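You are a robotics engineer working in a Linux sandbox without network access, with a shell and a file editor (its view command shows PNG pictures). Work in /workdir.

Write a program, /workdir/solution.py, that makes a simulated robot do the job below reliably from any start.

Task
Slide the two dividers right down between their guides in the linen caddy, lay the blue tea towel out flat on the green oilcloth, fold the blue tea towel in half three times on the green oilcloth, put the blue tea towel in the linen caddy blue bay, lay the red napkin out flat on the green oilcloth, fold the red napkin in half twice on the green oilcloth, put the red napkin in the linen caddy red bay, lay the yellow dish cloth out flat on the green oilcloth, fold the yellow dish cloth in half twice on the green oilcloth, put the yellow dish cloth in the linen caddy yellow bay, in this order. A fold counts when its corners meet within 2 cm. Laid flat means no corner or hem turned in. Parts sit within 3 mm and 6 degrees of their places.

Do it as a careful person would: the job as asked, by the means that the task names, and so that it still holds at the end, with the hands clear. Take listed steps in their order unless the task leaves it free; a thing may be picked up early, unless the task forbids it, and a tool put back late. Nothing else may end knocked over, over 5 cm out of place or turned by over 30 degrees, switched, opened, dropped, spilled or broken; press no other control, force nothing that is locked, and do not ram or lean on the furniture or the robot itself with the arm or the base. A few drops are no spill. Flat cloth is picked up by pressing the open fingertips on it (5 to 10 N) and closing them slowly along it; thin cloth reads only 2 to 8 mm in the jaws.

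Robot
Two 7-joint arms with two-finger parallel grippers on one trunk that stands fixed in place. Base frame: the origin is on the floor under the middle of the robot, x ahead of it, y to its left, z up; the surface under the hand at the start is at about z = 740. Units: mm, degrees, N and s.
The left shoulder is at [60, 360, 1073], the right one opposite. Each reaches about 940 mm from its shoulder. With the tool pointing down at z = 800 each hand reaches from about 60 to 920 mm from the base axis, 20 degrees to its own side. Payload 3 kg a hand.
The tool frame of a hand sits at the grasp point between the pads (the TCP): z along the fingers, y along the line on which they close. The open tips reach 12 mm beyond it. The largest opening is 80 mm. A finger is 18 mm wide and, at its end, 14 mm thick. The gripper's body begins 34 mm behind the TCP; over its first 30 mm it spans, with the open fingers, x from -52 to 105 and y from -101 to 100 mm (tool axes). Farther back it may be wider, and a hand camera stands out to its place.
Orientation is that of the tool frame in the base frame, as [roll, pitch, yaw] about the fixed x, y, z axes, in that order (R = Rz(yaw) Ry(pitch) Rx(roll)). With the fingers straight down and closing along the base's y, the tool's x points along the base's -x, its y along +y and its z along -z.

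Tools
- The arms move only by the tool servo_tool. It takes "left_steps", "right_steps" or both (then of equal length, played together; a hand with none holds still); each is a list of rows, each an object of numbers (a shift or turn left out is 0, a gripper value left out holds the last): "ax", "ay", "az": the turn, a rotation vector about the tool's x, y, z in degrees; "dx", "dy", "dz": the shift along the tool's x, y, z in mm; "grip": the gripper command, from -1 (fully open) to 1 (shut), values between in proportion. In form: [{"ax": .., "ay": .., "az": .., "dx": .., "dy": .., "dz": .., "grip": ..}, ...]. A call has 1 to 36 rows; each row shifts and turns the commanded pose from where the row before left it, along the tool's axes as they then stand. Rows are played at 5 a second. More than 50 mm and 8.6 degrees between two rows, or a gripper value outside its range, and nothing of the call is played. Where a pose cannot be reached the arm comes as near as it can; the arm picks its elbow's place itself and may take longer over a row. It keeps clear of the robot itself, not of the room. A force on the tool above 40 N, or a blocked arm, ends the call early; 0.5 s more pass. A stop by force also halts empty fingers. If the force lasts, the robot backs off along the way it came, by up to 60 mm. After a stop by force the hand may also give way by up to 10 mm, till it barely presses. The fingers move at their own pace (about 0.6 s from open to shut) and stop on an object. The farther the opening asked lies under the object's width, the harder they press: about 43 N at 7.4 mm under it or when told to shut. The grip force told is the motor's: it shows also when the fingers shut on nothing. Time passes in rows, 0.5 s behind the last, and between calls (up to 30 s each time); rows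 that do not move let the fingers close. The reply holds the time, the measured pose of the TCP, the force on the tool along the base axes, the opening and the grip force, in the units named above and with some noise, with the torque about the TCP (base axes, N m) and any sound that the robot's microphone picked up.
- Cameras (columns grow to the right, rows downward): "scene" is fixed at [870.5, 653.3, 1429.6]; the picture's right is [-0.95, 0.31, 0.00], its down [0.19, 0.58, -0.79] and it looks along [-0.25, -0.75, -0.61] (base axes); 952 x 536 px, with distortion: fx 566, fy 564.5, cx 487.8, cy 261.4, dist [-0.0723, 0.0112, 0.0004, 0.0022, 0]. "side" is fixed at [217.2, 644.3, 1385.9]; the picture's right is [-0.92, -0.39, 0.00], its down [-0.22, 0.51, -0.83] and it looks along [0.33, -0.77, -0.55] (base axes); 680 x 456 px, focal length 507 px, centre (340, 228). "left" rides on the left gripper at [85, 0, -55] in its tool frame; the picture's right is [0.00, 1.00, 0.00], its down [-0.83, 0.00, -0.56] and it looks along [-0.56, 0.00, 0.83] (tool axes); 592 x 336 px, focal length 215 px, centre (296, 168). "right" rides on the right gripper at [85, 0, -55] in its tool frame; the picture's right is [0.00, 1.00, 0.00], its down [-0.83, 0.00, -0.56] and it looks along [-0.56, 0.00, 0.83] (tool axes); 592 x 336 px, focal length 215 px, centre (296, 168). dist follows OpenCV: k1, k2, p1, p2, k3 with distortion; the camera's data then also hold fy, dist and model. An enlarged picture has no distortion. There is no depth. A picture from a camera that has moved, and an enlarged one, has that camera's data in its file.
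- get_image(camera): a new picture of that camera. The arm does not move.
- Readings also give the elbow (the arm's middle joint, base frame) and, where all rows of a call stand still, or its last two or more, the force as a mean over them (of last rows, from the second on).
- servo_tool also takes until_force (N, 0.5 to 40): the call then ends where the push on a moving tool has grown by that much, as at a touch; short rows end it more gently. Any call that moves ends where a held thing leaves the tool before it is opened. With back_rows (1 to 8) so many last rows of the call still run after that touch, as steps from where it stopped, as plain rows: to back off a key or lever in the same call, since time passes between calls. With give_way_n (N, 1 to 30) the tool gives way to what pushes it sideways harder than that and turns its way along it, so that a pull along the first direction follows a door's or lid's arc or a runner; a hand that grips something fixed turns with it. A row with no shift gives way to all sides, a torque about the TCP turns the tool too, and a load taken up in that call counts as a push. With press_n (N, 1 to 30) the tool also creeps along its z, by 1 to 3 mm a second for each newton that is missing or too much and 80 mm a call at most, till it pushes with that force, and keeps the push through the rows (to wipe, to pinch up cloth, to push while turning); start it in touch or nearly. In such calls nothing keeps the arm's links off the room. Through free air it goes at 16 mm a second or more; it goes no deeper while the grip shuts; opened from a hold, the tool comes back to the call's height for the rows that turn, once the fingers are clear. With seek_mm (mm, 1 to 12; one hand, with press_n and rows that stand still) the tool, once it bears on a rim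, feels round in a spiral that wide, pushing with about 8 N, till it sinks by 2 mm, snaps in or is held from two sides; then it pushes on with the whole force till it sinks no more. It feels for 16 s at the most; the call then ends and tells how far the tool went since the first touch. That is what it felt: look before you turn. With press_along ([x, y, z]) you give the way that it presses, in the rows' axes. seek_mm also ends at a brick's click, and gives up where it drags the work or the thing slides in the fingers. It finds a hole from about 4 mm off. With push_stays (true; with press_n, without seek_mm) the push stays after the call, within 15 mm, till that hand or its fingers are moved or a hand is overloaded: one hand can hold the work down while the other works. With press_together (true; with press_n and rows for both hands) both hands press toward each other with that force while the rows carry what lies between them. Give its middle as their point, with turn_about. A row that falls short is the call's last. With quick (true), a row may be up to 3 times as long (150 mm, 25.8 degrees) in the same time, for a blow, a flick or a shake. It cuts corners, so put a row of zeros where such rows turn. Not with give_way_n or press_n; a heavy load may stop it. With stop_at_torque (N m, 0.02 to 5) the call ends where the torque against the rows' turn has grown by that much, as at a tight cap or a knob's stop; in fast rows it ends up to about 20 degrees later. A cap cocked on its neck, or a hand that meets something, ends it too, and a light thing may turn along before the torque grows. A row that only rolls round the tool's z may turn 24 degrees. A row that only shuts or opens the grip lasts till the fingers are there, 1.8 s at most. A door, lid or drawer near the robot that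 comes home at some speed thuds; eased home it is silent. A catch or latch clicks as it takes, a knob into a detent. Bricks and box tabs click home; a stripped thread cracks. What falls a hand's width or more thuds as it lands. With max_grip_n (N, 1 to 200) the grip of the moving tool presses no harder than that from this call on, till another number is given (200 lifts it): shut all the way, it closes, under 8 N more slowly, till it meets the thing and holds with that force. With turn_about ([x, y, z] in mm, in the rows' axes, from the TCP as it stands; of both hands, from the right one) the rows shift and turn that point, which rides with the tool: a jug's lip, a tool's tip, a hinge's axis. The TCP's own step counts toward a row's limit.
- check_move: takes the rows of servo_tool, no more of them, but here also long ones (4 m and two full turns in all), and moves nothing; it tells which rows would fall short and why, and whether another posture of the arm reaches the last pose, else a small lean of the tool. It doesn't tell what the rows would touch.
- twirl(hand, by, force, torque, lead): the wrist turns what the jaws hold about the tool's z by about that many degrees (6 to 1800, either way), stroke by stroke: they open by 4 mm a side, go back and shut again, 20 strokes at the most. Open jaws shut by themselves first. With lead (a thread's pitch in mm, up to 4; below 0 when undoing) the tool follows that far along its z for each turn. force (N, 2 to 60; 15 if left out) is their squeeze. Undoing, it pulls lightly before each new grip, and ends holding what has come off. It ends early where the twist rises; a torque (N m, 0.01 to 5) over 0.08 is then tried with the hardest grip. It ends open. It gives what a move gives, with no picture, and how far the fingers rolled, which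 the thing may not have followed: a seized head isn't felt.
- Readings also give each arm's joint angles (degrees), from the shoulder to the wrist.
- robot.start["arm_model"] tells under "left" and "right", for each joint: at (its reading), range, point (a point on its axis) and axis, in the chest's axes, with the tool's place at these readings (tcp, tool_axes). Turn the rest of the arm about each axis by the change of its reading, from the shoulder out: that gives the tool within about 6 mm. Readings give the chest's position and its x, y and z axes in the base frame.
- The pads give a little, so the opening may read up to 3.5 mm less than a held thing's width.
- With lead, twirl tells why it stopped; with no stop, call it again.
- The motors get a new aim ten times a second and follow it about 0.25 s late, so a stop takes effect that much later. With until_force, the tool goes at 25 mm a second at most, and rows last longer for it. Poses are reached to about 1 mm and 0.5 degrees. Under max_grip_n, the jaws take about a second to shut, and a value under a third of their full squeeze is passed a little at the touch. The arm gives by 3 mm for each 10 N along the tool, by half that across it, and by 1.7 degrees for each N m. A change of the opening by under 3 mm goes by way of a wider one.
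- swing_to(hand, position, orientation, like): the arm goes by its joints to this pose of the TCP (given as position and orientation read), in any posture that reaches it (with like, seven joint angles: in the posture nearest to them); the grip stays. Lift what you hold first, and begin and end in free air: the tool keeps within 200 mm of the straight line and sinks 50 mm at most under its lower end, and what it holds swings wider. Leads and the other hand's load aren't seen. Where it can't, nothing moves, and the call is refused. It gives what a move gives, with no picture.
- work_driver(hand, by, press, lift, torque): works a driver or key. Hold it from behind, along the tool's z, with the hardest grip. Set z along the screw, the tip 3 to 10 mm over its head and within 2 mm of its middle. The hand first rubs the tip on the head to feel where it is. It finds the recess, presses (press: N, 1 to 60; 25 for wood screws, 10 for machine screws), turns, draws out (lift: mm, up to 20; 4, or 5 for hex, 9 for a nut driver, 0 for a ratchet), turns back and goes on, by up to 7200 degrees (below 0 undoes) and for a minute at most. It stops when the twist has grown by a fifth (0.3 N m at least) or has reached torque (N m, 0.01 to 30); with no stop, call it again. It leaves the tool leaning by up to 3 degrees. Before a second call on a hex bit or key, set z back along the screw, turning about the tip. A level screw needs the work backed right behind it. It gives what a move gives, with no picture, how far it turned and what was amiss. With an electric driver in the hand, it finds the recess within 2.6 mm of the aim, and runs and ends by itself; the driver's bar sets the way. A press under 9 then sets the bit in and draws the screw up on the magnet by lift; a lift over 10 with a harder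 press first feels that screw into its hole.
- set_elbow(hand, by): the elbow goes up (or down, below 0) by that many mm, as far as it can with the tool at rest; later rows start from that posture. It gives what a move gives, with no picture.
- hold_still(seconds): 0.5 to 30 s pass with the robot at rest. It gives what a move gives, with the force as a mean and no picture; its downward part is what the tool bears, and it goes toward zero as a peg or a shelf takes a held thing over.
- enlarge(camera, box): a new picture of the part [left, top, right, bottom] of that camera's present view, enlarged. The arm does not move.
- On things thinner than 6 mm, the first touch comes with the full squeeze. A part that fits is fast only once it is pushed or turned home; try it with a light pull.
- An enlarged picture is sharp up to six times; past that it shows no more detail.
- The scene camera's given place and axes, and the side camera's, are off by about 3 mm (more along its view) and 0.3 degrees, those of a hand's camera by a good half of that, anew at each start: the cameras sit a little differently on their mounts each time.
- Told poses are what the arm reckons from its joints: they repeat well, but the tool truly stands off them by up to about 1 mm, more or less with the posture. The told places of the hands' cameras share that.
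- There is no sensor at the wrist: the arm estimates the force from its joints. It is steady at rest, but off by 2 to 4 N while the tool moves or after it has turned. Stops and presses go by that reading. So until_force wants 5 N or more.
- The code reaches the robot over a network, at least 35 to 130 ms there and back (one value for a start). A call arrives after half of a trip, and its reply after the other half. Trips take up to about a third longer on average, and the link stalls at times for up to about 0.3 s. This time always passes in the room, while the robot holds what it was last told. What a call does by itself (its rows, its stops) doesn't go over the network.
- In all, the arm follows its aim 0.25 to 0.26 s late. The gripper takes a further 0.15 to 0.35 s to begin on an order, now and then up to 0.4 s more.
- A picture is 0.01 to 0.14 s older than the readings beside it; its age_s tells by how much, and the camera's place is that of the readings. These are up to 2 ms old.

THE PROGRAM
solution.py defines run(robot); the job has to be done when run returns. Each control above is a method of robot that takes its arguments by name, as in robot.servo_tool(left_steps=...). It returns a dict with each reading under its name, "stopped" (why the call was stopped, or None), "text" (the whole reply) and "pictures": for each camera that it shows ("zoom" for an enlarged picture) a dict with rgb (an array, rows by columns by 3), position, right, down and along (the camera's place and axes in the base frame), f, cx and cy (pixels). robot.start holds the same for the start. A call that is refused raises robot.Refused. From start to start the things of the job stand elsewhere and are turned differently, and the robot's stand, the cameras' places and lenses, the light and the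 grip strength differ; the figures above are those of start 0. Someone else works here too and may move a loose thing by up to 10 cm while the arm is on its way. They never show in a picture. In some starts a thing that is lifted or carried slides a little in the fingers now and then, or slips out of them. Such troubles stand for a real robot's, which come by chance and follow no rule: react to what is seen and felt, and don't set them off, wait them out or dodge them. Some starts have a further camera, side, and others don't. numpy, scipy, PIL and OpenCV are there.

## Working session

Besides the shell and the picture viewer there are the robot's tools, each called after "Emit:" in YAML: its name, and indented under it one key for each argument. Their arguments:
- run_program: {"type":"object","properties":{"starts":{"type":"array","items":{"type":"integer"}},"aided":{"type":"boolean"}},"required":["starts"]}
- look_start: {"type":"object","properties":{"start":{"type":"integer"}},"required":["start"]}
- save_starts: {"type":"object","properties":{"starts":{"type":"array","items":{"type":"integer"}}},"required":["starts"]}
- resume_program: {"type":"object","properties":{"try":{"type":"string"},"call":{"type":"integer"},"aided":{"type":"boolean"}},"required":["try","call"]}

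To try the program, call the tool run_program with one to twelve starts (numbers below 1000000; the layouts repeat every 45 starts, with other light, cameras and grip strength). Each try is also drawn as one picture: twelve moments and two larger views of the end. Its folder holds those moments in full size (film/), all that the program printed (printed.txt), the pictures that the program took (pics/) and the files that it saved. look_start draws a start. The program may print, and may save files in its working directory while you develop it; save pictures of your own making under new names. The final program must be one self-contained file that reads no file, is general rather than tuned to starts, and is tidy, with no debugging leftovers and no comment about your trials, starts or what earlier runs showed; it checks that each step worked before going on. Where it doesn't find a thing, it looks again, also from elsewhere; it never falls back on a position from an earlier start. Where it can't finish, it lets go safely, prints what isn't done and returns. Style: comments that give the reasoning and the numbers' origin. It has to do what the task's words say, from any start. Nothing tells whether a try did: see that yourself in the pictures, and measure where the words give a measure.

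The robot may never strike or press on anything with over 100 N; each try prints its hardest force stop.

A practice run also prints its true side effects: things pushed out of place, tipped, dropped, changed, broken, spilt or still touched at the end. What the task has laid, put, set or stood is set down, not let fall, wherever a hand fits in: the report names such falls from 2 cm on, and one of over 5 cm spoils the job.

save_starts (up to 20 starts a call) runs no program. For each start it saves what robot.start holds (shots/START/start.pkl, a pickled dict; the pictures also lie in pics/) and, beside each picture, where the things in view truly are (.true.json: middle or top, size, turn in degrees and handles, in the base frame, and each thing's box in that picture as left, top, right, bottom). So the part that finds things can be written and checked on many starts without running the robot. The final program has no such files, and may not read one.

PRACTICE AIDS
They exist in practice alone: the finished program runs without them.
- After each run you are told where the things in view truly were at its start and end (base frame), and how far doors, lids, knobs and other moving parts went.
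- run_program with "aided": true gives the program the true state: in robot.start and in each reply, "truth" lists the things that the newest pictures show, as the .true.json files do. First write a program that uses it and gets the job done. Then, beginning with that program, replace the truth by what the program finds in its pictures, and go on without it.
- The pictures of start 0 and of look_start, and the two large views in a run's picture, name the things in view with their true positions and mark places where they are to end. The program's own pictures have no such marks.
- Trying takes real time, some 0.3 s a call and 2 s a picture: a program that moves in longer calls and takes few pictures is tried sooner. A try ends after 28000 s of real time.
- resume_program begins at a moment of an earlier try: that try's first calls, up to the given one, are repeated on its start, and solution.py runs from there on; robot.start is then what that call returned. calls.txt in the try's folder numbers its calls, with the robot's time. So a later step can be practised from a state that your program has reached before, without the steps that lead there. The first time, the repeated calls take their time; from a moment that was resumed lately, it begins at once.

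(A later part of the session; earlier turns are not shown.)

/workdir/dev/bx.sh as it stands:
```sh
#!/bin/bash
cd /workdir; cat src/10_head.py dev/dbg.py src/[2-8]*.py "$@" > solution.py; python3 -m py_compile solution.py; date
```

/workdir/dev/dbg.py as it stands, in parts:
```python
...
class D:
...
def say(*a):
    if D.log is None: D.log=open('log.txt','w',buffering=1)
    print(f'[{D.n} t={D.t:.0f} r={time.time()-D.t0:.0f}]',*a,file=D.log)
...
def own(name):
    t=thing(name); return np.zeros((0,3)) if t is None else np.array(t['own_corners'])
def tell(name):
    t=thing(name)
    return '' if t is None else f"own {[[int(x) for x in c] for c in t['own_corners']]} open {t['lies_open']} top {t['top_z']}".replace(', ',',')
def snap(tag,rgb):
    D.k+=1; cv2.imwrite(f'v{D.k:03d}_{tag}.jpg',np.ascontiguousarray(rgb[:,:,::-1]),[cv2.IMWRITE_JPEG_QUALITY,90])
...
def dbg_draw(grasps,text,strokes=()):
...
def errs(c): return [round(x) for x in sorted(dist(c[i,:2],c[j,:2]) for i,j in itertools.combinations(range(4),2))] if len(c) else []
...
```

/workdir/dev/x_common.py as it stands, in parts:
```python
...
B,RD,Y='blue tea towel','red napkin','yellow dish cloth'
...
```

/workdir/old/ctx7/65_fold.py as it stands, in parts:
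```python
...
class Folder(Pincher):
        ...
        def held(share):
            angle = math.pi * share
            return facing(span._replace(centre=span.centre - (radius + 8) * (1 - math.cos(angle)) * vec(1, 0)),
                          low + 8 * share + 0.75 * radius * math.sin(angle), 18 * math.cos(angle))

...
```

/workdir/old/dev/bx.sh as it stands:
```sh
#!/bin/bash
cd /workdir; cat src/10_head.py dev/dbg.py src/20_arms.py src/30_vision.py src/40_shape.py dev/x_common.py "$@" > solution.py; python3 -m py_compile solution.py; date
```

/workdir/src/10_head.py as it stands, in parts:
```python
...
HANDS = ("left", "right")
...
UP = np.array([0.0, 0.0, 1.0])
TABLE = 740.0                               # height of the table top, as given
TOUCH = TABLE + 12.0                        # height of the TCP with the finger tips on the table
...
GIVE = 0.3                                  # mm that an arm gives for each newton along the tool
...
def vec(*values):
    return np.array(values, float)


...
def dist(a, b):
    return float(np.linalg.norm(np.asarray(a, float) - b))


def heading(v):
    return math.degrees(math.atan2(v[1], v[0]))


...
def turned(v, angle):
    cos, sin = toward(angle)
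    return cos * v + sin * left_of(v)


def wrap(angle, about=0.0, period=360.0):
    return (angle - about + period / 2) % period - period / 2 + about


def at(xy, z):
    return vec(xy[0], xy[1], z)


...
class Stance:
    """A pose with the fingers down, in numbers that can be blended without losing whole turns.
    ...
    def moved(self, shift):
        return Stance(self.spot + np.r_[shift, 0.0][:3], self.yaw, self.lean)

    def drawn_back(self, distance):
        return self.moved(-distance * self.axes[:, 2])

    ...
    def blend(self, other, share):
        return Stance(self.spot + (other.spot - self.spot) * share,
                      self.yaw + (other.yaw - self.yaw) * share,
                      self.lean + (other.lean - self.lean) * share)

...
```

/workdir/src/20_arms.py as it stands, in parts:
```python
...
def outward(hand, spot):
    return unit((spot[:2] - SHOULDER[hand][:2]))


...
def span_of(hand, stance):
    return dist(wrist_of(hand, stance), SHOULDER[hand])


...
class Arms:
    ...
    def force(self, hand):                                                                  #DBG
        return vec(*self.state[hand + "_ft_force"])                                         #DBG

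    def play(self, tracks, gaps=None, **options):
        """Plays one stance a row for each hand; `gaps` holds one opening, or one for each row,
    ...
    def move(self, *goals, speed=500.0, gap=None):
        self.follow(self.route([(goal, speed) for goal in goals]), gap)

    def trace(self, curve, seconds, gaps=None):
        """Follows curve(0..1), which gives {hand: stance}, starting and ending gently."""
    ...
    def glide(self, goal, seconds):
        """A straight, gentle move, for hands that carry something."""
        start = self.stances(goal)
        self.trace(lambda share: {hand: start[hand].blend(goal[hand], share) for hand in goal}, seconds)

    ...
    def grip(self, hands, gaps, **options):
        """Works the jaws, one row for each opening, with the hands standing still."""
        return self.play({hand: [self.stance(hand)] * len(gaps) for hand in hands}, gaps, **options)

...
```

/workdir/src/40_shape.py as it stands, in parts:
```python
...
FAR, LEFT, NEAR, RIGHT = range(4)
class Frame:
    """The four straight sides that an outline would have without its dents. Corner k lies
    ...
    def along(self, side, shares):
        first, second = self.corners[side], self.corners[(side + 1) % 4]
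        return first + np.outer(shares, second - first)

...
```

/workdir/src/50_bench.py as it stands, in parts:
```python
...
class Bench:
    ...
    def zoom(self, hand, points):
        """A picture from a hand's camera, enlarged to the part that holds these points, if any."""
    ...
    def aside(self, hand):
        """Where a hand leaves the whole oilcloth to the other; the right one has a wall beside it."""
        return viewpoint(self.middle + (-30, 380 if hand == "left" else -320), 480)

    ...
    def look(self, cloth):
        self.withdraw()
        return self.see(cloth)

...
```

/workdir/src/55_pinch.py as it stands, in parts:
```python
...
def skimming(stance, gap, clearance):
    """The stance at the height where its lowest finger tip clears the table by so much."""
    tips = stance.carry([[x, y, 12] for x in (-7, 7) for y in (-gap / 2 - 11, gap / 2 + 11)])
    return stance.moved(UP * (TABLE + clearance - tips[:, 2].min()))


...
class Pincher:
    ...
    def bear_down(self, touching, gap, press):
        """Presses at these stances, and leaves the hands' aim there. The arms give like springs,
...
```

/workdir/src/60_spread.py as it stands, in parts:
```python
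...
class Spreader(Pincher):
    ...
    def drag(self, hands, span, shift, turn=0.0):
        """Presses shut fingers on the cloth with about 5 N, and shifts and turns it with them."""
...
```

```bash
cd /workdir && cat dev/dbg.py dev/e18.py
```

```text
import os, re, time, json, pickle, traceback
np.set_printoptions(precision=1,suppress=True,linewidth=200)
class Cut(BaseException): pass
class D:
    cut=1e9
    truth=None; t0=time.time(); k=0; t=0; n=0; log=None; opt={}; last=None; frame=None
    start=int((re.findall(r'start(\d+)',os.getcwd()) or [0])[-1]); rng=np.random.default_rng([start,int((re.findall(r'runs/(\d+)',os.getcwd()) or [0])[-1])])
def say(*a):
    if D.log is None: D.log=open('log.txt','w',buffering=1)
    print(f'[{D.n} t={D.t:.0f} r={time.time()-D.t0:.0f}]',*a,file=D.log)
def rec(kind,**k):
    with open('rec.jsonl','a') as f: f.write(json.dumps(dict(kind=kind,call=D.n,t=D.t,pic=D.k,**k),default=lambda x:np.asarray(x).tolist())+'\n')
def opt(key,*values):
    D.opt[key]=values[D.rng.integers(len(values))]; return D.opt[key]
def dbg_call(arms,tool,reply):
    D.n+=1; D.t=reply.get('time_s',D.t)
    if 'truth' in reply: D.truth=reply['truth']
    if D.t>D.cut: raise Cut()
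    s=reply.get('stopped')
    if tool=='servo_tool': print(D.n,round(D.t,1),*[reply[h+k] for h in HANDS for k in ('_finger_gap','_grasp_force')],(s or '')[:70],file=open('grip.txt','a'))
    if s and 'as much as' not in s: say('STOP',tool,re.sub(r'stopped in |; the comm.*|\(the readings.*','',s)[:110],*[np.round(reply.get(h+k)).astype(int).tolist() for h in HANDS for k in ('_position','_joint angles')])
    if tool=='servo_tool':
        for k,v in reply.items():
            if 'short' in k or 'sound' in k or 'heard' in k: say('NOTE',k,str(v)[:160])
def thing(name):
    t=[t for t in D.truth or [] if t['name']==name]; return t[0] if t else None
def own(name):
    t=thing(name); return np.zeros((0,3)) if t is None else np.array(t['own_corners'])
def tell(name):
    t=thing(name)
    return '' if t is None else f"own {[[int(x) for x in c] for c in t['own_corners']]} open {t['lies_open']} top {t['top_z']}".replace(', ',',')
def snap(tag,rgb):
    D.k+=1; cv2.imwrite(f'v{D.k:03d}_{tag}.jpg',np.ascontiguousarray(rgb[:,:,::-1]),[cv2.IMWRITE_JPEG_QUALITY,90])
def dbg_sight(bench,cloth,sight,plans):
    D.last=(bench,cloth,sight,plans,thing(cloth.name)); D.frame=None; share=sight.area/cloth.length/cloth.width
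    say('look',D.k+1,f'{share:.2f}',tell(cloth.name)); rec('look',name=cloth.colour,share=share,truth=thing(cloth.name),opt=D.opt); D.opt={}
def dbg_frame(frame,flaws):
    D.frame=frame; rec('frame',lengths=frame.lengths,corners=frame.corners,missing=frame.missing(frame.corners),dents=[frame.dent(k)[0] for k in range(4)],skew=frame.skew,flaws=len(flaws))
def dbg_draw(grasps,text,strokes=()):
    bench,cloth,s,plans,truth=D.last; g=s.grid; im=plans[0].copy(); px=lambda q:tuple(int(x) for x in g.cells(q[:2])[::-1]); D.opt['act']=text; say('act',text,D.opt.get('stands',''),np.round(D.frame.missing(D.frame.corners)) if D.frame else '')
    cv2.polylines(im,[np.int32([px(q) for q in s.ring])],True,(255,255,0),1)
    if D.frame is not None: cv2.polylines(im,[np.int32([px(q) for q in D.frame.corners])],True,(255,255,255),1)
    else:
        for v in s.vertices: cv2.putText(im,f'{v.angle:.0f}',px(v.xy-inward(v)*16+vec(5,-10)),0,0.6,(255,255,255) if squareness(v)<0.5 else (0,255,0),1+(squareness(v)>0.5))
    for c in truth['own_corners'] if truth else []: cv2.circle(im,px(c),5,(0,255,255) if c[2]<747 else (255,128,0),-1)
    for h,p in grasps.items():
        p=getattr(p,'stance',p); d=left_of(toward(p.yaw)); cv2.line(im,px(p.xy-d*20),px(p.xy+d*20),(255,0,255) if h=='left' else (255,0,0),4)
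    for f in strokes: cv2.arrowedLine(im,px(f[-2]),px(f[-1]),(0,255,0),2)
    cv2.putText(im,f'{s.area/cloth.length/cloth.width:.2f} {text}',(150,26),0,0.9,(255,255,255),2); snap('look',im)
    pickle.dump(dict(plans=[cv2.imencode('.jpg',p,[1,95])[1] for p in plans],ring=s.ring,origin=g.origin,truth=truth,O=bench.middle,name=cloth.name),open(f'look{D.k:03d}.pkl','wb'))
def closeup(b,sight,tag):
    lo,hi=sight.ring.min(0)-15,sight.ring.max(0)+15
    for h in HANDS: snap(tag,b.zoom(h,[[x,y,745] for x in (lo[0],hi[0]) for y in (lo[1],hi[1])]).rgb)
def tipshot(b,hands):
    for h in hands: snap('t',b.arms.call('enlarge',camera=h,box=[146,120,446,290])['pictures']['zoom']['rgb'])
def errs(c): return [round(x) for x in sorted(dist(c[i,:2],c[j,:2]) for i,j in itertools.combinations(range(4),2))] if len(c) else []
def sideshot(b,hand,hanging):
    p=b.arms.stance(hand).spot; snap('s',b.zoom(OTHER[hand],[p+(x,y,z) for x in (-70,70) for y in (-70,70) for z in (0,-hanging-30)]).rgb)
def dbg_fold(b,cloth,sight,F,layers,o,before,a0):
    G=Frame(sight.ring); D.frame=G; closeup(b,sight,'f'); c=own(cloth.name)
    rec('fold',name=cloth.colour,layers=layers,opt=o,before=before,after=c,errs=errs(c),l0=F.lengths,l1=G.lengths,c0=F.corners,c1=G.corners,ratio=sight.area/a0,missing=G.missing(G.corners),top=thing(cloth.name)['top_z'])
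    say('fold',layers,errs(c),round(sight.area/a0,2))
def dbg_stow(b,cloth,bay,before,astray):
    o=dict(D.opt); c=own(cloth.name)
    rec('stow',name=cloth.colour,opt=o,before=before,after=c,errs0=errs(before),errs=errs(c),bay=bay,truth=thing(cloth.name),astray=astray); say('stow',errs(before),errs(c),astray)
def dbg_turned(b,F):
    p=F.along(RIGHT,[0.5])[0]; snap('u',b.zoom('left',[[p[0]+x,p[1]+y,755] for x in (-100,100) for y in (-30,150)]).rgb); D.opt['preswept']=own(D.last[1].name); D.opt['pretop']=thing(D.last[1].name)['top_z']
def prof(b,h='right'): snap('t',b.arms.call('enlarge',camera=h,box=[116,90,476,295])['pictures']['zoom']['rgb'])
def dividers(): return [t for t in D.truth or [] if t['name']=='divider']
def dbg_stray(pictures,evidence,pose,score,area):
    ims=[]
    for p,e in zip(pictures,evidence):
        im=p.rgb.copy(); m=p.silhouette(block(pose[:3],(93,23,3),*pose[3:])); im[m&~(cv2.erode(m.astype(np.uint8),disc(1))>0)]=(0,255,0); ims.append(np.vstack([im,np.dstack([np.uint8(127+127*e)]*3)]))
    snap('y',np.hstack(ims)); t=min(dividers(),key=lambda t:dist(t['centre'],pose[:3]),default=None)
    say('stray',D.k,pose,f'{score:.0f}/{area:.0f}={score/max(area,1):.2f}',t and (np.round(t['centre']),t.get('size'),t.get('turn_deg',t.get('turn'))))
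    pickle.dump(dict(p=[(p.__dict__) for p in pictures],e=evidence),open(f'stray{D.k:03d}.pkl','wb'))
D.drops=0
def dbg_drop(f,legs,view):
    if D.drops<=0 or getattr(D,'dropped',None)==len(f.filled): return
    if not legs or D.rng.random()<0.55:
        D.drops-=1; D.dropped=len(f.filled); tr=f.arms.route(legs+[({'right':view},200)])['right']; k=D.rng.integers(3 if legs else 0,len(tr)); say('DROP at',tr[k].spot)
        f.arms.play({'right':tr[:k+2]},[0]*k+[22]*len(tr[k:k+2])); raise Trouble('dropped on purpose')
D.shots=0
def main(robot):
    b=Bench(robot); a=b.arms; sp=Spreader(b); fo=Folder(b); D.truth=robot.start.get('truth'); b.middle=vec(*O); b.half=vec(200,235); b.stand=b.middle+(300,-60); b.table_edge=b.middle[0]-215
    b.white={'left':vec(-0.22,-0.22),'right':vec(-0.27,-0.2)}
    C=b.middle+(83,-355); b.bays={'blue':Bay(C+(-178,0),vec(1,0),134),'yellow':Bay(C+(-18,0),vec(1,0),150),'red':Bay(C+(160,0),vec(1,0),170)}; D.scoop=0; D.jaws=44
    body(b,a,sp,fo)
def run(robot):
    try: main(robot)
    except Exception: say(traceback.format_exc())
O=(571,-90)
def one(b,fo,cloth,count,way,alone=False,turn=0,insets=(11,19)):
    s=b.look(cloth); F=Frame(s.ring); D.frame=F; before=own(cloth.name)
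    fo.halve(cloth,F,count,[np.argmax(np.dot(F.normals,way))],(0,0) if alone else insets,alone,turn); o=dict(D.opt); t=b.look(cloth); dbg_fold(b,cloth,t,F,2**count,o,before,s.area); return t
```

```bash
cd /workdir && cat dev/an59.py && python3 dev/an59.py 058 | cut -c1-220
```

```text
import json,sys,glob,numpy as np,itertools
S=lambda x:str(np.round(np.array(x)).astype(int).tolist()).replace(', ',',')
def E(c): 
    c=np.array(c); return round(max(np.linalg.norm(a[:2]-b[:2]) for a,b in itertools.combinations(c,2))) if len(c) else -1
for kind in ('fold','stow'):
  for run in sys.argv[1:]:
    for d in sorted(glob.glob(f'runs/{run}_start*'),key=lambda d:int(d.split('start')[1])):
        try: L=open(d+'/rec.jsonl').readlines()
        except OSError: continue
        for l in L:
            r=json.loads(l); o=r.get('opt',{}); s=d.split('start')[1]
            if r['kind']!=kind or not len(r['after']): continue
            c=np.array(r['after']); b=np.array(r['before'])
            if kind=='fold' and r['layers']>1:
                k=np.argsort(b[:,1]+b[:,2]*3) if r['layers']==2 else np.argsort(b[:,2]); c=c[k]
                print(s,r['pic'],r['name'][0],'M',r['layers'],'sh',o.get('short'),'g',o.get('gaps'),[E(o[k]) for k in ('laid','preswept','ironed') if k in o],E(c),'top',[round(x-740) for x in (o.get('pretop',740),o.get('irontop',740),r['top'])],'l1',S(r['l1'][::2]),S(c[1:]-[c[0,0],c[0,1],740]))
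            if kind=='stow':
                print(s,r['pic'],r['name'][0],'S','bite',o.get('bite'),'g',o.get('gaps'),o.get('upgap'),E(b),[E(o[k]) for k in ('shut','up','laid','preiron','ironed') if k in o],E(c),'top',[round(x-746) for x in (o.get('pretop',746),o.get('irontop',746),r['truth']['top_z'])],'astray',r.get('astray'))
90 44 r M 2 sh -4 g [3.2] [74, 33, 27] 19 top [35, 36, 21] l1 [143,152] [[0,-3,8],[7,9,21],[6,-10,21]]
90 75 y M 2 sh 2 g [9.2] [64, 6, 6] 5 top [20, 20, 17] l1 [124,130] [[0,-2,5],[-2,3,11],[-3,-2,7]]
91 62 r M 2 sh 2 g [3.8] [65, 17, 17] 17 top [18, 18, 17] l1 [143,151] [[-10,10,7],[-15,8,10],[-14,5,7]]
93 66 r M 2 sh -4 g [5.0] [86, 86, 86] 80 top [28, 28, 30] l1 [146,142] [[0,1,2],[43,67,11],[2,2,16]]
94 61 r M 2 sh 2 g [7.0] [74, 10, 10] 10 top [18, 18, 17] l1 [149,149] [[0,-5,1],[-2,-10,3],[-4,-2,4]]
95 35 b M 2 sh 2 g [7.4] [70, 30, 31] 32 top [25, 25, 21] l1 [207,206] [[-29,-3,7],[-3,5,19],[-30,-10,6]]
95 42 b M 4 sh 6 g [8.9] [32, 32, 32] 32 top [43, 39, 23] l1 [115,114] [[-30,-12,5],[-29,-6,5],[-3,-1,14]]
95 68 r M 2 sh 2 g [3.1] [71, 16, 14] 14 top [20, 20, 16] l1 [148,147] [[1,-2,3],[4,-5,7],[10,-10,3]]
95 94 y M 2 sh -4 g [3.6] [85, 13, 14] 14 top [32, 32, 20] l1 [127,136] [[0,3,3],[-3,0,6],[2,-11,4]]
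99 36 b M 2 sh 2 g [6.0] [53, 14, 14] 14 top [21, 19, 18] l1 [203,205] [[-2,2,5],[-1,-10,13],[1,-12,1]]
99 43 b M 4 sh 6 g [4.5] [14, 14, 14] 15 top [41, 36, 22] l1 [109,113] [[-2,12,4],[-3,15,5],[-3,4,9]]
99 66 r M 2 sh -4 g [10.0] [48, 33, 38] 37 top [38, 18, 17] l1 [143,159] [[29,-14,11],[2,5,9],[-3,5,2]]
99 90 y M 2 sh -4 g [6.8] [75, 12, 12] 11 top [21, 20, 19] l1 [123,128] [[-1,-3,2],[10,-5,7],[4,-10,6]]
103 34 b M 2 sh 2 g [5.9] [53, 9, 9] 12 top [23, 23, 20] l1 [205,205] [[0,-1,3],[6,-7,12],[3,-12,12]]
103 41 b M 4 sh 6 g [3.6] [9, 10, 10] 10 top [29, 29, 26] l1 [99,102] [[0,-1,3],[4,-9,6],[6,-8,8]]
103 68 r M 2 sh -4 g [3.3] [65, 5, 5] 4 top [19, 20, 15] l1 [145,145] [[1,1,1],[2,4,9],[2,0,3]]
103 102 y M 2 sh -4 g [8.9] [45, 44, 39] 33 top [41, 29, 19] l1 [128,137] [[3,6,13],[1,33,8],[11,2,7]]
108 40 b M 2 sh -4 g [6.5] [65, 5, 5] 5 top [25, 20, 19] l1 [208,210] [[2,1,3],[-2,2,15],[-3,2,4]]
108 47 b M 4 sh 6 g [11.1] [5, 4, 4] 5 top [46, 43, 26] l1 [108,113] [[2,0,3],[-3,1,4],[-1,-1,6]]
108 72 r M 2 sh -4 g [3.0] [82, 114, 112] 118 top [25, 25, 22] l1 [134,132] [[1,1,1],[44,109,9],[24,86,8]]
108 100 y M 2 sh 2 g [3.8] [33, 53, 53] 39 top [37, 37, 18] l1 [128,165] [[-1,7,2],[0,9,17],[8,-29,1]]
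109 58 r M 2 sh -4 g [2.9] [85, 89, 90] 101 top [32, 31, 27] l1 [124,161] [[0,3,2],[49,73,12],[4,-17,9]]
119 60 r M 2 sh -4 g [2.0] [188, 190, 191] 191 top [83, 21, 20] l1 [183,238] [[4,8,2],[-34,188,13],[65,28,4]]
119 81 r M 2 sh 2 g [9.9] [190, 190, 185] 186 top [31, 30, 29] l1 [153,214] [[33,-14,9],[31,-7,8],[24,172,16]]
90 51 r S bite 44 g [3.2] 2.8 19 [23, 76, 54, 55, 54] 49 top [26, 25, 25] astray 0
90 82 y S bite 36 g [10.4] 3.6 5 [7, 38, 23, 22, 21] 21 top [25, 25, 24] astray 0
91 69 r S bite 44 g [5.1] 2.1 17 [22, 43, 38, 37, 38] 42 top [30, 30, 24] astray 0
93 73 r S bite 36 g [10.2] 10.2 80 [79, 46, 21, 21, 19] 16 top [24, 23, 22] astray 0
94 68 r S bite 36 g [2.3] 2.3 10 [13, 28, 17, 17, 17] 17 top [32, 25, 21] astray 0
95 49 b S bite 44 g [10.8] 6.7 32 [30, 46, 90, 90, 93] 95 top [34, 34, 34] astray 0
95 75 r S bite 36 g [9.8] 3.1 14 [14, 61, 20, 19, 21] 18 top [39, 26, 22] astray 0
95 101 y S bite 36 g [9.1] 3.6 14 [14, 51, 18, 17, 17] 13 top [32, 32, 31] astray 0
99 50 b S bite 44 g [7.5] 7.0 15 [13, 31, 51, 52, 53] 61 top [29, 29, 29] astray 0
99 73 r S bite 44 g [3.2] 3.0 37 [39, 33, 28, 26, 29] 31 top [27, 25, 23] astray 0
99 97 y S bite 44 g [11.0] 11.0 11 [13, 30, 68, 68, 68] 62 top [27, 26, 20] astray 0
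103 48 b S bite 44 g [7.6] 6.3 10 [9, 43, 110, 112, 112] 113 top [28, 26, 24] astray 0
103 75 r S bite 44 g [3.3] 3.3 4 [11, 51, 27, 27, 27] 25 top [25, 23, 23] astray 0
103 109 y S bite 36 g [4.3] 4.0 33 [33, 63, 40, 39, 40] 40 top [38, 32, 24] astray 0
108 54 b S bite 44 g [10.5] 4.1 5 [5, 44, 66, 68, 68] 76 top [41, 34, 26] astray 0
108 79 r S bite 44 g [4.9] 2.4 118 [107, 30, 14, 14, 14] 17 top [25, 24, 21] astray 0
108 107 y S bite 36 g [4.6] 3.8 39 [39, 56, 79, 79, 79] 78 top [46, 24, 23] astray 0
109 65 r S bite 44 g [2.9] 2.9 101 [102, 59, 26, 26, 26] 31 top [30, 27, 26] astray 0
119 88 r S bite 44 g [2.0] 2.0 186 [179, 114, 173, 166, 163] 110 top [55, 55, 59] astray 1788
```

```bash
cd /workdir && ls runs | tr '\n' ' ' | fold -w 200 | tail -12; python3 - <<'E'
import json
r=[json.loads(l) for l in open('/workdir/runs/058_start99/rec.jsonl')]
print([x for x in r if x['kind']=='stow'][0]['truth'])
E
cat dev/looks.py
```

```text
004_start0 005_start0 006_start0 006_start2 006_start3 007_start0 007_start1 007_start2 007_start3 007_start4 007_start5 008_start0 008_start1 008_start2 008_start3 008_start4 008_start5 009_start0 00
9_start1 009_start2 009_start3 009_start4 009_start5 009_start6 009_start7 009_start8 009_start9 010_start3 011_start3 012_start3 013_start3 014_start2 015_start0 016_start0 016_start1 016_start10 016
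_start11 016_start2 016_start3 016_start4 016_start5 016_start9 017_start1 018_start1 019_start1 020_start12 020_start15 020_start16 020_start18 020_start2 020_start20 020_start23 020_start29 020_star
t3 020_start37 020_start5 020_start7 021_start29 022_start29 023_start29 024_start29 025_start3 026_start3 027_start3 028_start3 029_start3 030_start2 031_start3 032_start3 033_start3 034_start0 034_s
tart1 034_start11 034_start12 034_start13 034_start21 034_start26 034_start30 034_start4 034_start7 034_start8 034_start9 035_start3 036_start3 037_start3 038_start3 039_start3 040_start3 041_start2 0
42_start9 043_start3 044_start3 045_start3 046_start3 047_start0 047_start1 047_start13 047_start18 047_start19 047_start22 047_start23 047_start26 047_start29 047_start31 047_start4 047_start9 048_st
art12 048_start14 048_start16 048_start2 048_start21 048_start27 048_start34 048_start37 048_start43 048_start5 048_start7 048_start8 049_start16 049_start21 050_start0 050_start16 050_start21 050_sta
rt27 050_start34 050_start37 050_start7 050_start8 051_start0 051_start12 051_start13 051_start18 051_start19 051_start2 051_start29 051_start3 051_start36 051_start4 051_start8 051_start9 052_start29
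 053_start29 054_start29 055_start29 056_start29 057_start29 058_start103 058_start108 058_start109 058_start117 058_start119 058_start90 058_start91 058_start93 058_start94 058_start95 058_start97 05
8_start99 {'name': 'blue tea towel', 'centre': [391.0, -443.0, 754.0], 'corners': [[341.0, -369.0, 749.0], [340.0, -512.0, 758.0], [449.0, -513.0, 756.0], [444.0, -359.0, 747.0]], 'top_z': 775.0, 'own_corners': [[449.0, -513.0, 756.0], [412.0, -466.0, 752.0], [419.0, -460.0, 747.0], [435.0, -489.0, 747.0]], 'lies_open': 0.14}
#!/usr/bin/env python3
"""looks.py run width tag starts... : one row per start"""
import sys,glob,cv2,numpy as np
run,w,tag=sys.argv[1],int(sys.argv[2]),sys.argv[3]; rows=[]; cols=int(2000//w)
for s in sys.argv[4:]:
    s,_,rng=s.partition(':'); fs=sorted(glob.glob(f'runs/{run}_start{s}/v*_{tag}.jpg'))
    if rng: a,b=map(int,rng.split('-')); fs=[f for f in fs if a<=int(f.split('/v')[-1][:3])<=b]
    ims=[]
    for f in fs:
        im=cv2.imread(f); im=cv2.resize(im,(w,int(im.shape[0]*w/im.shape[1])),interpolation=cv2.INTER_AREA); cv2.putText(im,s+':'+f.split('/v')[-1][:3].lstrip('0'),(2,12),0,0.4,(0,255,255)); ims.append(im)
    for i in range(0,len(ims),cols):
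        r=ims[i:i+cols]; H=max(x.shape[0] for x in r); rows.append(np.hstack([np.pad(x,((0,H-x.shape[0]),(0,0),(0,0))) for x in r]))
W=max(r.shape[1] for r in rows); cv2.imwrite('view/a.png',np.vstack([np.pad(r,((0,0),(0,W-r.shape[1]),(0,0))) for r in rows]))
```

```bash
cd /workdir && mkdir -p old/ctx11 && cp src/*.py old/ctx11/ && cat > /tmp/b.py <<'E'
O=(571,-90)
def tipped(place, way, pitch):
    stance=Stance(place, heading(way)+90, pitch*way)
    return stance.drawn_back(12)
def chk(a,hand,stances):
    last=a.stance(hand); rows=[]
    for s in stances:
        back=last.axes.T; rows.append(dict(zip(("dx","dy","dz","ax","ay","az"),map(float,np.r_[back@(s.spot-last.spot),Rotation.from_matrix(back@s.axes).as_rotvec(degrees=True)])))); last=s
    return a.robot.check_move(**{hand+'_steps':rows})['text']
def side(b,tag='s',size=110):
    p=b.arms.stance('right').spot; snap(tag,b.zoom('left',[p+(x,0,z) for x in (-70,size+40) for z in (-50,70)]).rgb)
def body(b,a,sp,fo):
    cloth=CLOTHS[2]; s=b.look(cloth); F=Frame(s.ring); say(F.corners,F.lengths); D.frame=F; dbg_draw({},'strip')
    X=vec(1,0)
    for hand in ('right',):
      for y in (-140,-60,20):
        for pitch in (30,45):
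            g=tipped(vec(256+8,y,735),X,pitch); say(hand,y,pitch,round(span_of(hand,g)),chk(a,hand,[g.moved(vec(100,0,120)),g.drawn_back(60),g])[:330])
    # turn the strip by a pressed drag
    L=F.lengths[FAR]; n=F.normals[FAR]
    span=Span(F.along(FAR,[0.5])[0]-n*30, wrap(heading(n)+90,90), L-40, 0)
    goal=vec(b.table_edge-30+L/2, b.middle[1]+70)
    sp.drag(HANDS,span,goal-span.centre,180-span.line)
    s=b.look(cloth); F=Frame(s.ring); say(F.corners,F.lengths); D.frame=F; dbg_draw({},'turned')
    say('MARK',D.n)
    way=-F.normals[NEAR]; hem=F.along(NEAR,[0.5])[0]; hem=F.along(FAR,[0.5])[0]-way*255
    say('hem',hem,b.table_edge)
    # the left camera watches from the side
    a.move({'left':Stance(vec(hem[0]+40,hem[1]+290,830),-90,(0,-48))})
    pitch=40; zt=vec(*(way*math.sin(math.radians(pitch))),-math.cos(math.radians(pitch))); u=vec(*(way*math.cos(math.radians(pitch))),math.sin(math.radians(pitch)))
    H=at(hem,TABLE+2); P0=H+26*zt-10*u; g0=tipped(P0+35*u,way,pitch); g1=tipped(at(hem+way*30,TABLE+12),way,pitch)
    a.move({'right':g0.drawn_back(130)},{'right':g0.drawn_back(50)},gap=70); a.move({'right':g0},speed=100); side(b)
    for k,gap in enumerate((50,30,15,0)):
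        a.play({'right':[g0.blend(g1,min(1,(k+1)/3))]*2},gap); side(b); say(a.gap('right'),tell(cloth.name))
    s2=own(cloth.name); B=s2[s2[:,0]>hem[0]+150]; far=F.along(FAR,[0.5])[0]; far=far+(B[:,0].mean()-far[0])*X
    end=tipped(at(far-way*24,TABLE+14),way,-15); held=a.stance('right'); h=0.35*dist(held.xy,end.xy)
    a.move({'left':Stance(vec(hem[0]+150,hem[1]+290,830),-90,(0,-48))})
    a.trace(lambda t:{'right':held.blend(end,(1-math.cos(math.pi*t))/2).moved(UP*h*math.sin(math.pi*t))},3.0); side(b,size=30); say(a.gap('right'),tell(cloth.name))
    ue=vec(*(way*math.cos(math.radians(15))),0)
    a.play({'right':[end.moved(ue*g/2+UP*g*0.25) for g in (10,20,30,40,50,50)]},[10,20,30,40,50,50]); side(b,size=30); say(tell(cloth.name))
    a.move({'right':a.stance('right').moved(UP*60)},speed=150); side(b,size=30)
    s=b.look(cloth); F=Frame(s.ring); say(F.corners,F.lengths,errs(own(cloth.name))); D.frame=F; dbg_draw({},'M2')
    say('MARK',D.n)
    # drag the bundle by pressing on top
    for z,shift in ((0,vec(-50,0)),):
        st=skimming(Stance(at(F.centre,TOUCH),0),70,8); a.move({'left':b.aside('left')},{'right':st.moved(UP*80)},{'right':st.moved(UP*25)},gap=70); a.move({'right':st.moved(-UP*2)},speed=60); a.move({'right':st.moved(at(shift,-2))},speed=80); say(a.force('right'),tell(cloth.name))
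    s=b.look(cloth); F=Frame(s.ring); say(F.corners,F.lengths,errs(own(cloth.name))); D.frame=F; dbg_draw({},'pressed')
    st=skimming(Stance(at(F.along(FAR,[0.5])[0]+F.normals[FAR]*22,TOUCH),0),70,0.7); a.move({'left':b.aside('left')},{'right':st.moved(UP*80)},{'right':st.moved(UP*25)},gap=70); a.move({'right':st},speed=60); a.move({'right':st.moved(vec(-90,0))},speed=80); say(a.force('right'),tell(cloth.name))
    s=b.look(cloth); F=Frame(s.ring); say(F.corners,F.lengths,errs(own(cloth.name))); D.frame=F; dbg_draw({},'pushed')
E
dev/bx.sh dev/e18.py /tmp/b.py
```

```text
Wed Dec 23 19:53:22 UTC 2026
```

Emit:
resume_program:
  try: "041_start2"
  call: 82
  aided: true

```text
start 2: the program ran to its end; ended at 198 s after 50 calls; force stops 0; side effects: none; picture: runs/059_start2/film.png
truly, at the start (base frame, mm): divider middle [811.0, -151.0, 769.0], turned 84.0 degrees; divider middle [861.0, -156.0, 769.0], turned 84.0 degrees; blue tea towel middle [615.0, -114.0, 760.0], its own corners [[560.0, -213.0, 744.0], [562.0, -102.0, 741.0], [629.0, -16.0, 744.0], [755.0, -165.0, 744.0]], 24% lying open; green oilcloth top [571.0, -90.0, 740.0], turned 90.0 degrees; linen caddy blue bay top [476.0, -445.0, 746.0], turned 90.0 degrees; red napkin middle [495.0, 218.0, 762.0], its own corners [[505.0, 165.0, 741.0], [589.0, 242.0, 764.0], [503.0, 341.0, 741.0], [396.0, 175.0, 741.0]], 30% lying open; linen caddy red bay top [814.0, -445.0, 746.0], turned 90.0 degrees; yellow dish cloth middle [748.0, 254.0, 756.0], its own corners [[835.0, 309.0, 748.0], [780.0, 308.0, 742.0], [731.0, 193.0, 744.0], [767.0, 137.0, 750.0]], 29% lying open; linen caddy yellow bay top [636.0, -445.0, 746.0], turned 90.0 degrees; linen caddy middle [654.0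, -445.0, 762.0], turned -90.0 degrees; green baguette pizza middle [566.0, 461.0, 761.0], turned 88.0 degrees; serving board middle [566.0, 495.0, 746.0], turned 90.0 degrees; red baguette pizza middle [566.0, 529.0, 761.0], turned 93.0 degrees; divider stand middle [836.0, -154.0, 750.0], turned 84.0 degrees
truly, at the end (base frame, mm): divider middle [811.0, -151.0, 769.0], turned 84.0 degrees; divider middle [861.0, -156.0, 769.0], turned 84.0 degrees; blue tea towel middle [693.0, -432.0, 773.0], its own corners [[665.0, -505.0, 747.0], [632.0, -417.0, 747.0], [706.0, -440.0, 747.0], [760.0, -506.0, 747.0]], 19% lying open; green oilcloth top [571.0, -90.0, 740.0], turned 90.0 degrees; linen caddy blue bay top [476.0, -445.0, 746.0], turned 90.0 degrees; red napkin middle [495.0, 218.0, 762.0], its own corners [[505.0, 165.0, 741.0], [589.0, 242.0, 764.0], [503.0, 341.0, 741.0], [396.0, 175.0, 741.0]], 30% lying open; linen caddy red bay top [814.0, -445.0, 746.0], turned 90.0 degrees; yellow dish cloth middle [426.0, -70.0, 745.0], its own corners [[481.0, -123.0, 743.0], [482.0, -122.0, 741.0], [500.0, -116.0, 758.0], [503.0, -116.0, 741.0]], 27% lying open; linen caddy yellow bay top [636.0, -445.0, 746.0], turned 90.0 degrees; linen caddy middle [654.0, -445.0, 762.0], turned -90.0 degrees; divider stand middle [836.0, -154.0, 750.0], turned 84.0 degrees
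truly, parts that move: pizza box inner wall turns from 90 (shut) to 0 (open) degrees: -0 at the start, -0 to -0 on the way, -0 at the end; pizza box wall top turns from 90 (shut) to 0 (open) degrees: -0 at the start, -0 to -0 on the way, -0 at the end
```

```bash
cd /workdir && cat runs/059_start2/log.txt | cut -c1-420
```

```text
[2 t=0 r=232] look 1 0.51 own [[493,-232,746],[494,-233,741],[493,23,741],[492,15,747]] open 0.51 top 752.0
[2 t=0 r=232] [[ 620.5 -233.9]
 [ 618.9   23.1]
 [ 492.9   22.8]
 [ 493.8 -234.1]] [257.  126.  256.9 126.7]
[2 t=0 r=232] act strip  [1. 1. 3. 3.]
[2 t=0 r=232] right -140 30 220 right hand would fall short: row 3 (row 3: the arm would meet the robot's body; short by 19.0 mm and 0.0 degrees; no clear posture reaches the last pose from here; it does with the tool turned by [-9.0, 11.0, -5.0] degrees about the base axes)
[2 t=0 r=233] right -140 45 223 right hand would fall short: row 3 (row 3: the arm would meet the robot's body; short by 60.0 mm and 0.0 degrees; no clear posture reaches the last pose from here; it does with the tool turned by [0.0, 30.0, 0.0] degrees about the base axes)
[2 t=0 r=233] right -60 30 275 right hand would fall short: row 3 (row 3: the arm would meet the robot's body; short by 19.0 mm and 0.0 degrees; no clear posture reaches the last pose from here; it does with the tool turned by [-9.0, 11.0, -5.0] degrees about the base axes)
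[2 t=0 r=233] right -60 45 280 right hand would fall short: row 3 (row 3: the arm would meet the robot's body; short by 60.0 mm and 0.0 degrees; no clear posture reaches the last pose from here; it does with the tool turned by [0.0, 30.0, 0.0] degrees about the base axes)
[2 t=0 r=234] right 20 30 341 right hand would fall short: row 3 (row 3: the arm would meet the robot's body; short by 19.0 mm and 0.0 degrees; no clear posture reaches the last pose from here; it does with the tool turned by [-9.0, 11.0, -5.0] degrees about the base axes)
[2 t=0 r=234] right 20 45 345 right hand would fall short: row 3 (row 3: the arm would meet the robot's body; short by 60.0 mm and 0.0 degrees; no clear posture reaches the last pose from here; it does with the tool turned by [0.0, 30.0, 0.0] degrees about the base axes)
[7 t=156 r=252] elbow left [23.7, 29.4, -3.1, 69.8, 10.1, 102.5, 20.7]
[9 t=156 r=253] look 2 0.47 own [[581,-116,747],[582,-116,741],[342,-112,715],[333,-115,736]] open 0.51 top 749.0
[9 t=156 r=253] [[ 583.4 -116.4]
 [ 585.5   12.2]
 [ 349.1   12.2]
 [ 349.1 -115.5]] [128.6 236.4 127.6 234.3]
[9 t=156 r=253] act turned  [4. 1. 0. 6.]
[9 t=156 r=253] MARK 9
[9 t=156 r=253] hem [329.5 -52.1] 356.0
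[15 t=165 r=263] 49.6 own [[581,-116,747],[582,-116,741],[339,-109,719],[334,-113,738]] open 0.51 top 750.0
[17 t=166 r=266] 29.6 own [[581,-116,747],[582,-116,741],[335,-102,727],[335,-110,742]] open 0.5 top 761.0
[19 t=168 r=269] 14.8 own [[581,-116,747],[582,-116,741],[332,-100,734],[336,-109,750]] open 0.5 top 767.0
[21 t=170 r=273] 6.7 own [[581,-116,747],[582,-116,741],[343,-98,719],[333,-98,743]] open 0.48 top 767.0
[24 t=175 r=290] 4.1 own [[578,-116,746],[579,-116,741],[518,-86,746],[546,-103,778]] open 0.24 top 778.0
[26 t=177 r=296] own [[578,-116,743],[579,-116,741],[600,-112,757],[602,-113,742]] open 0.28 top 760.0
[30 t=183 r=301] elbow right [-3.8, 18.8, 12.9, 86.0, -0.5, 98.1, 9.3]
[32 t=183 r=302] look 11 0.27 own [[578,-116,743],[579,-116,741],[600,-112,757],[602,-113,742]] open 0.28 top 760.0
[32 t=183 r=302] [[ 604.5 -114.4]
 [ 603.7   12.4]
 [ 471.5   14.7]
 [ 467.2 -116.8]] [126.8 132.3 131.5 137.3] [1, 2, 21, 22, 23, 24]
[32 t=183 r=302] act M2  [5. 5. 4. 4.]
[32 t=183 r=302] MARK 32
[35 t=188 r=310] [ 1.8 -0.4 -0.1] own [[527,-122,744],[528,-122,741],[547,-120,762],[551,-122,743]] open 0.28 top 762.0
[38 t=190 r=315] look 12 0.27 own [[528,-123,743],[528,-122,741],[549,-122,757],[552,-122,742]] open 0.28 top 760.0
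[38 t=190 r=315] [[ 553.8 -123.9]
 [ 568.4    1.7]
 [ 439.4   21.1]
 [ 417.7 -109.6]] [126.4 130.4 132.5 136.8] [1, 3, 21, 21, 24, 24]
[38 t=190 r=315] act pressed  [5. 5. 4. 4.]
[41 t=196 r=322] [ 2.4 -1.6  1.7] own [[481,-123,743],[482,-122,741],[481,-115,775],[484,-119,742]] open 0.26 top 775.0
[44 t=197 r=329] look 13 0.26 own [[481,-123,743],[482,-122,741],[500,-116,758],[503,-116,741]] open 0.27 top 758.0
[44 t=197 r=329] [[ 506.  -116.7]
 [ 481.8    7. ]
 [ 352.4  -12. ]
 [ 371.7 -141.7]] [126.1 130.8 131.2 136.6] [1, 3, 19, 20, 22, 23]
[44 t=197 r=329] act pushed  [6. 3. 4. 5.]
```

```bash
cd /workdir && python3 dev/looks.py 059 500 '*' 2:3-13
```

```text
(no output)
```

View /workdir/view/a.png

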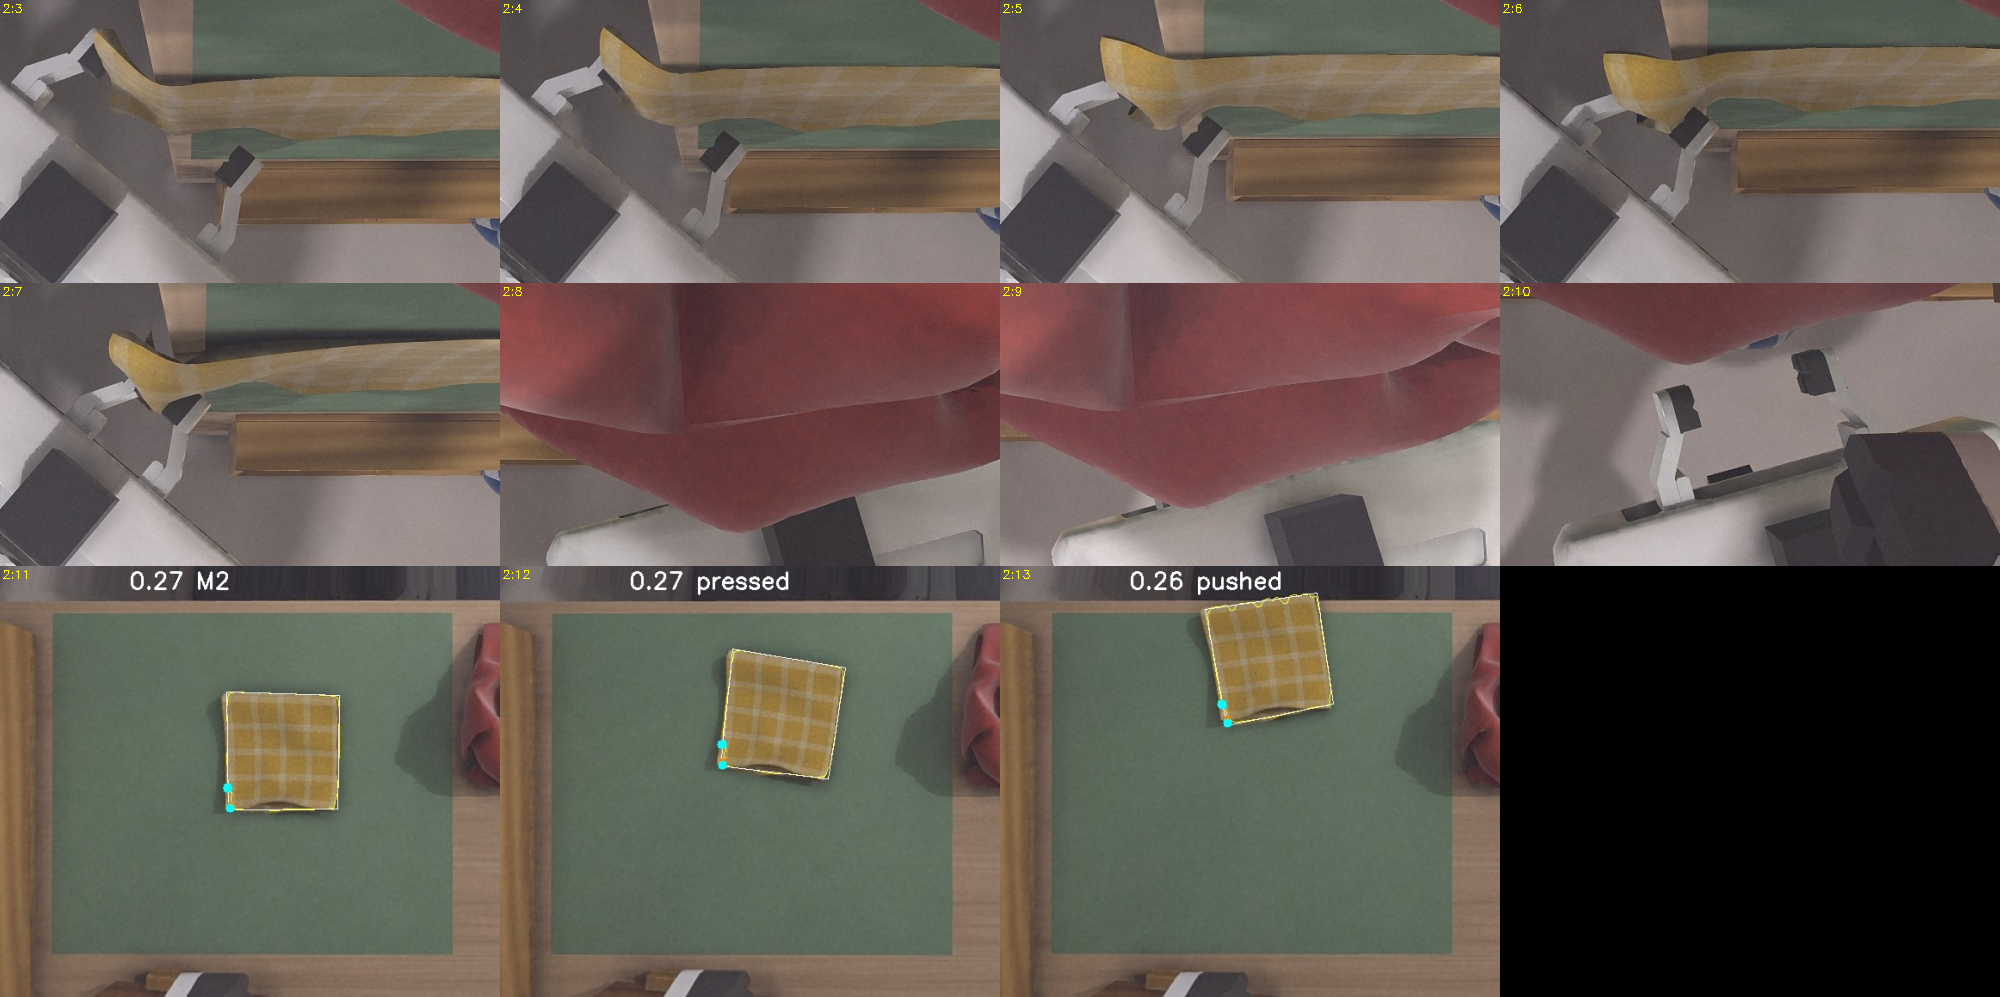

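```bash
cd /workdir && cat > /tmp/b.py <<'E'
O=(571,-90)
X=vec(1,0)
def tipped(place, pitch):
    return Stance(place, 90, pitch*X).drawn_back(12)
def chk(a,hand,stances):
    last=a.stance(hand); rows=[]
    for s in stances:
        back=last.axes.T; rows.append(dict(zip(("dx","dy","dz","ax","ay","az"),map(float,np.r_[back@(s.spot-last.spot),Rotation.from_matrix(back@s.axes).as_rotvec(degrees=True)])))); last=s
    return a.robot.check_move(**{hand+'_steps':rows})['text']
def side(b,tag='s',size=110):
    p=b.arms.stance('right').spot; snap(tag,b.zoom('left',[p+(x,0,z) for x in (-70,size+40) for z in (-50,70)]).rgb[::-1,:])
def slide(b,fo,F,side_,y,layers,over=19):
    a=b.arms; n=F.normals[side_]; turn=wrap(180-heading(n),30); mid=F.along(side_,[0.5])[0]
    goal=vec(b.table_edge-over,y)+turned(F.centre-mid,turn)
    yaw=heading(n)+90; yaw=min((yaw+k*90*(1 if layers>2 else 2) for k in range(-8,8)),key=lambda q:abs(q+turn/2-(heading(outward('right',F.centre))+35)))
    st=lambda t:skimming(Stance(at(F.centre+(goal-F.centre)*t,TOUCH),yaw+turn*t),80,layers*1.5)
    a.move({'left':b.aside('left')},{'right':st(0).moved(UP*90)},{'right':st(0).moved(UP*28)},gap=80); a.move({'right':st(0)},speed=80)
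    fo.bear_down({'right':st(0)},80,7); dz=a.stance('right').spot[2]-st(0).spot[2]-GIVE*7
    a.trace(lambda t:{'right':st(t).moved(UP*dz)},1+abs(turn)/60+dist(goal,F.centre)/200,80); say('slid',turn,yaw,dz,tell('yellow dish cloth'))
    a.move({'right':a.stance('right').moved(UP*70)},speed=200)
def clamp(b,y,layers,over=19,pitch=21,s=13,gap=64):
    a=b.arms; a.move({'left':Stance(vec(b.table_edge+20,y+200,830),-90,(0,-48))})
    ax=tipped(vec(0,0,0),pitch).axes[:,2]; u=vec(-ax[2],0,ax[0]); H=vec(b.table_edge-over,y,TABLE+1); P=H+s*ax
    g=lambda p,gap:tipped(p+u*gap/2,pitch)
    a.move({'right':g(P-u*9,gap).drawn_back(130)},{'right':g(P-u*9,gap).drawn_back(45)},gap=gap); a.move({'right':g(P-u*9,gap)},speed=100); side(b)
    a.move({'right':g(P+vec(3,0,0),gap)},speed=30); side(b)
    a.move({'right':g(P+vec(10,0,14),gap)},speed=30); side(b)
    a.move({'right':g(P+vec(22,0,28),gap)},speed=30); side(b); say(tell('yellow dish cloth'))
    a.play({'right':[g(P+vec(22+k,0,28),q+4) for k,q in enumerate((50,40,30,24,24))]},[50,40,30,20,20]); side(b)
    a.play({'right':[g(P+vec(26,0,28),q+4) for k,q in enumerate((12,6,6,6))]},[10,0,0,0]); side(b); say(a.gap('right'),tell('yellow dish cloth'))
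def body(b,a,sp,fo):
    cloth=CLOTHS[2]; s=b.look(cloth); F=Frame(s.ring); y=b.middle[1]-30
    for x in (150,170,190,210,230):
        g=Stance(vec(x,-60,680),0); say(x,chk(a,'right',[g.moved(vec(0,0,200)),g])[:130])
    slide(b,fo,F,LEFT,y,2)
    s=b.look(cloth); F=Frame(s.ring); say(F.corners,F.lengths); D.frame=F; dbg_draw({},'turned')
    clamp(b,y,2)
    s2=own(cloth.name); B=s2[s2[:,0]>b.table_edge+150]; far=vec(B[:,0].mean(),y)
    end=tipped(at(far-X*16,TABLE+24),-15); held=a.stance('right'); h=0.35*dist(held.xy,end.xy)
    a.move({'left':Stance(vec(b.table_edge+120,y+200,830),-90,(0,-48))})
    a.trace(lambda t:{'right':held.blend(end,(1-math.cos(math.pi*t))/2).moved(UP*h*math.sin(math.pi*t))},3.0); side(b,size=30); say(a.gap('right'),tell(cloth.name))
    a.play({'right':[end.moved(X*g/2+UP*g*0.13) for g in (10,20,30,40,50,50)]},[10,20,30,40,50,50]); side(b,size=30); say(tell(cloth.name))
    a.move({'right':a.stance('right').moved(UP*60)},speed=150); side(b,size=30)
    s=b.look(cloth); F=Frame(s.ring); say(F.corners,F.lengths,errs(own(cloth.name))); D.frame=F; dbg_draw({},'M2')
    say('MARK',D.n)
    slide(b,fo,F,FAR,y,4)
    s=b.look(cloth); F=Frame(s.ring); say(F.corners,F.lengths,errs(own(cloth.name))); D.frame=F; dbg_draw({},'turned')
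    clamp(b,y,4,gap=80,s=11)
    a.glide({'right':Stance(vec(b.table_edge+100,y,TABLE+190),90)},1.5); p=a.stance('right').spot
    a.move({'left':Stance(vec(b.table_edge+100,y+230,880),-90,(0,-48))}); snap('s',b.zoom('left',[p+(x,0,z) for x in (-120,120) for z in (-170,30)]).rgb[::-1]); say(a.gap('right'),tell(cloth.name))
    # lay it down again, as it would be in a bay: the crease lands first, far; the hand comes near
    x0=b.table_edge+200; L=127
    a.glide({'right':Stance(vec(x0,y,TOUCH+L+10),90)},1.0)
    a.trace(lambda t:{'right':Stance(vec(x0-(L-25)*math.sin(t*math.pi/2),y,TOUCH+26+(L-40)*math.cos(t*math.pi/2)*(1-0.3*math.sin(t*math.pi))),90)},2.0); side(b); say(tell(cloth.name))
    a.grip(['right'],[50]); side(b); a.move({'right':a.stance('right').moved(UP*60)},speed=150)
    s=b.look(cloth); F=Frame(s.ring); say(F.corners,F.lengths,errs(own(cloth.name))); D.frame=F; dbg_draw({},'laid')
E
dev/bx.sh dev/e18.py /tmp/b.py
```

```text
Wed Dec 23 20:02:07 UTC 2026
```

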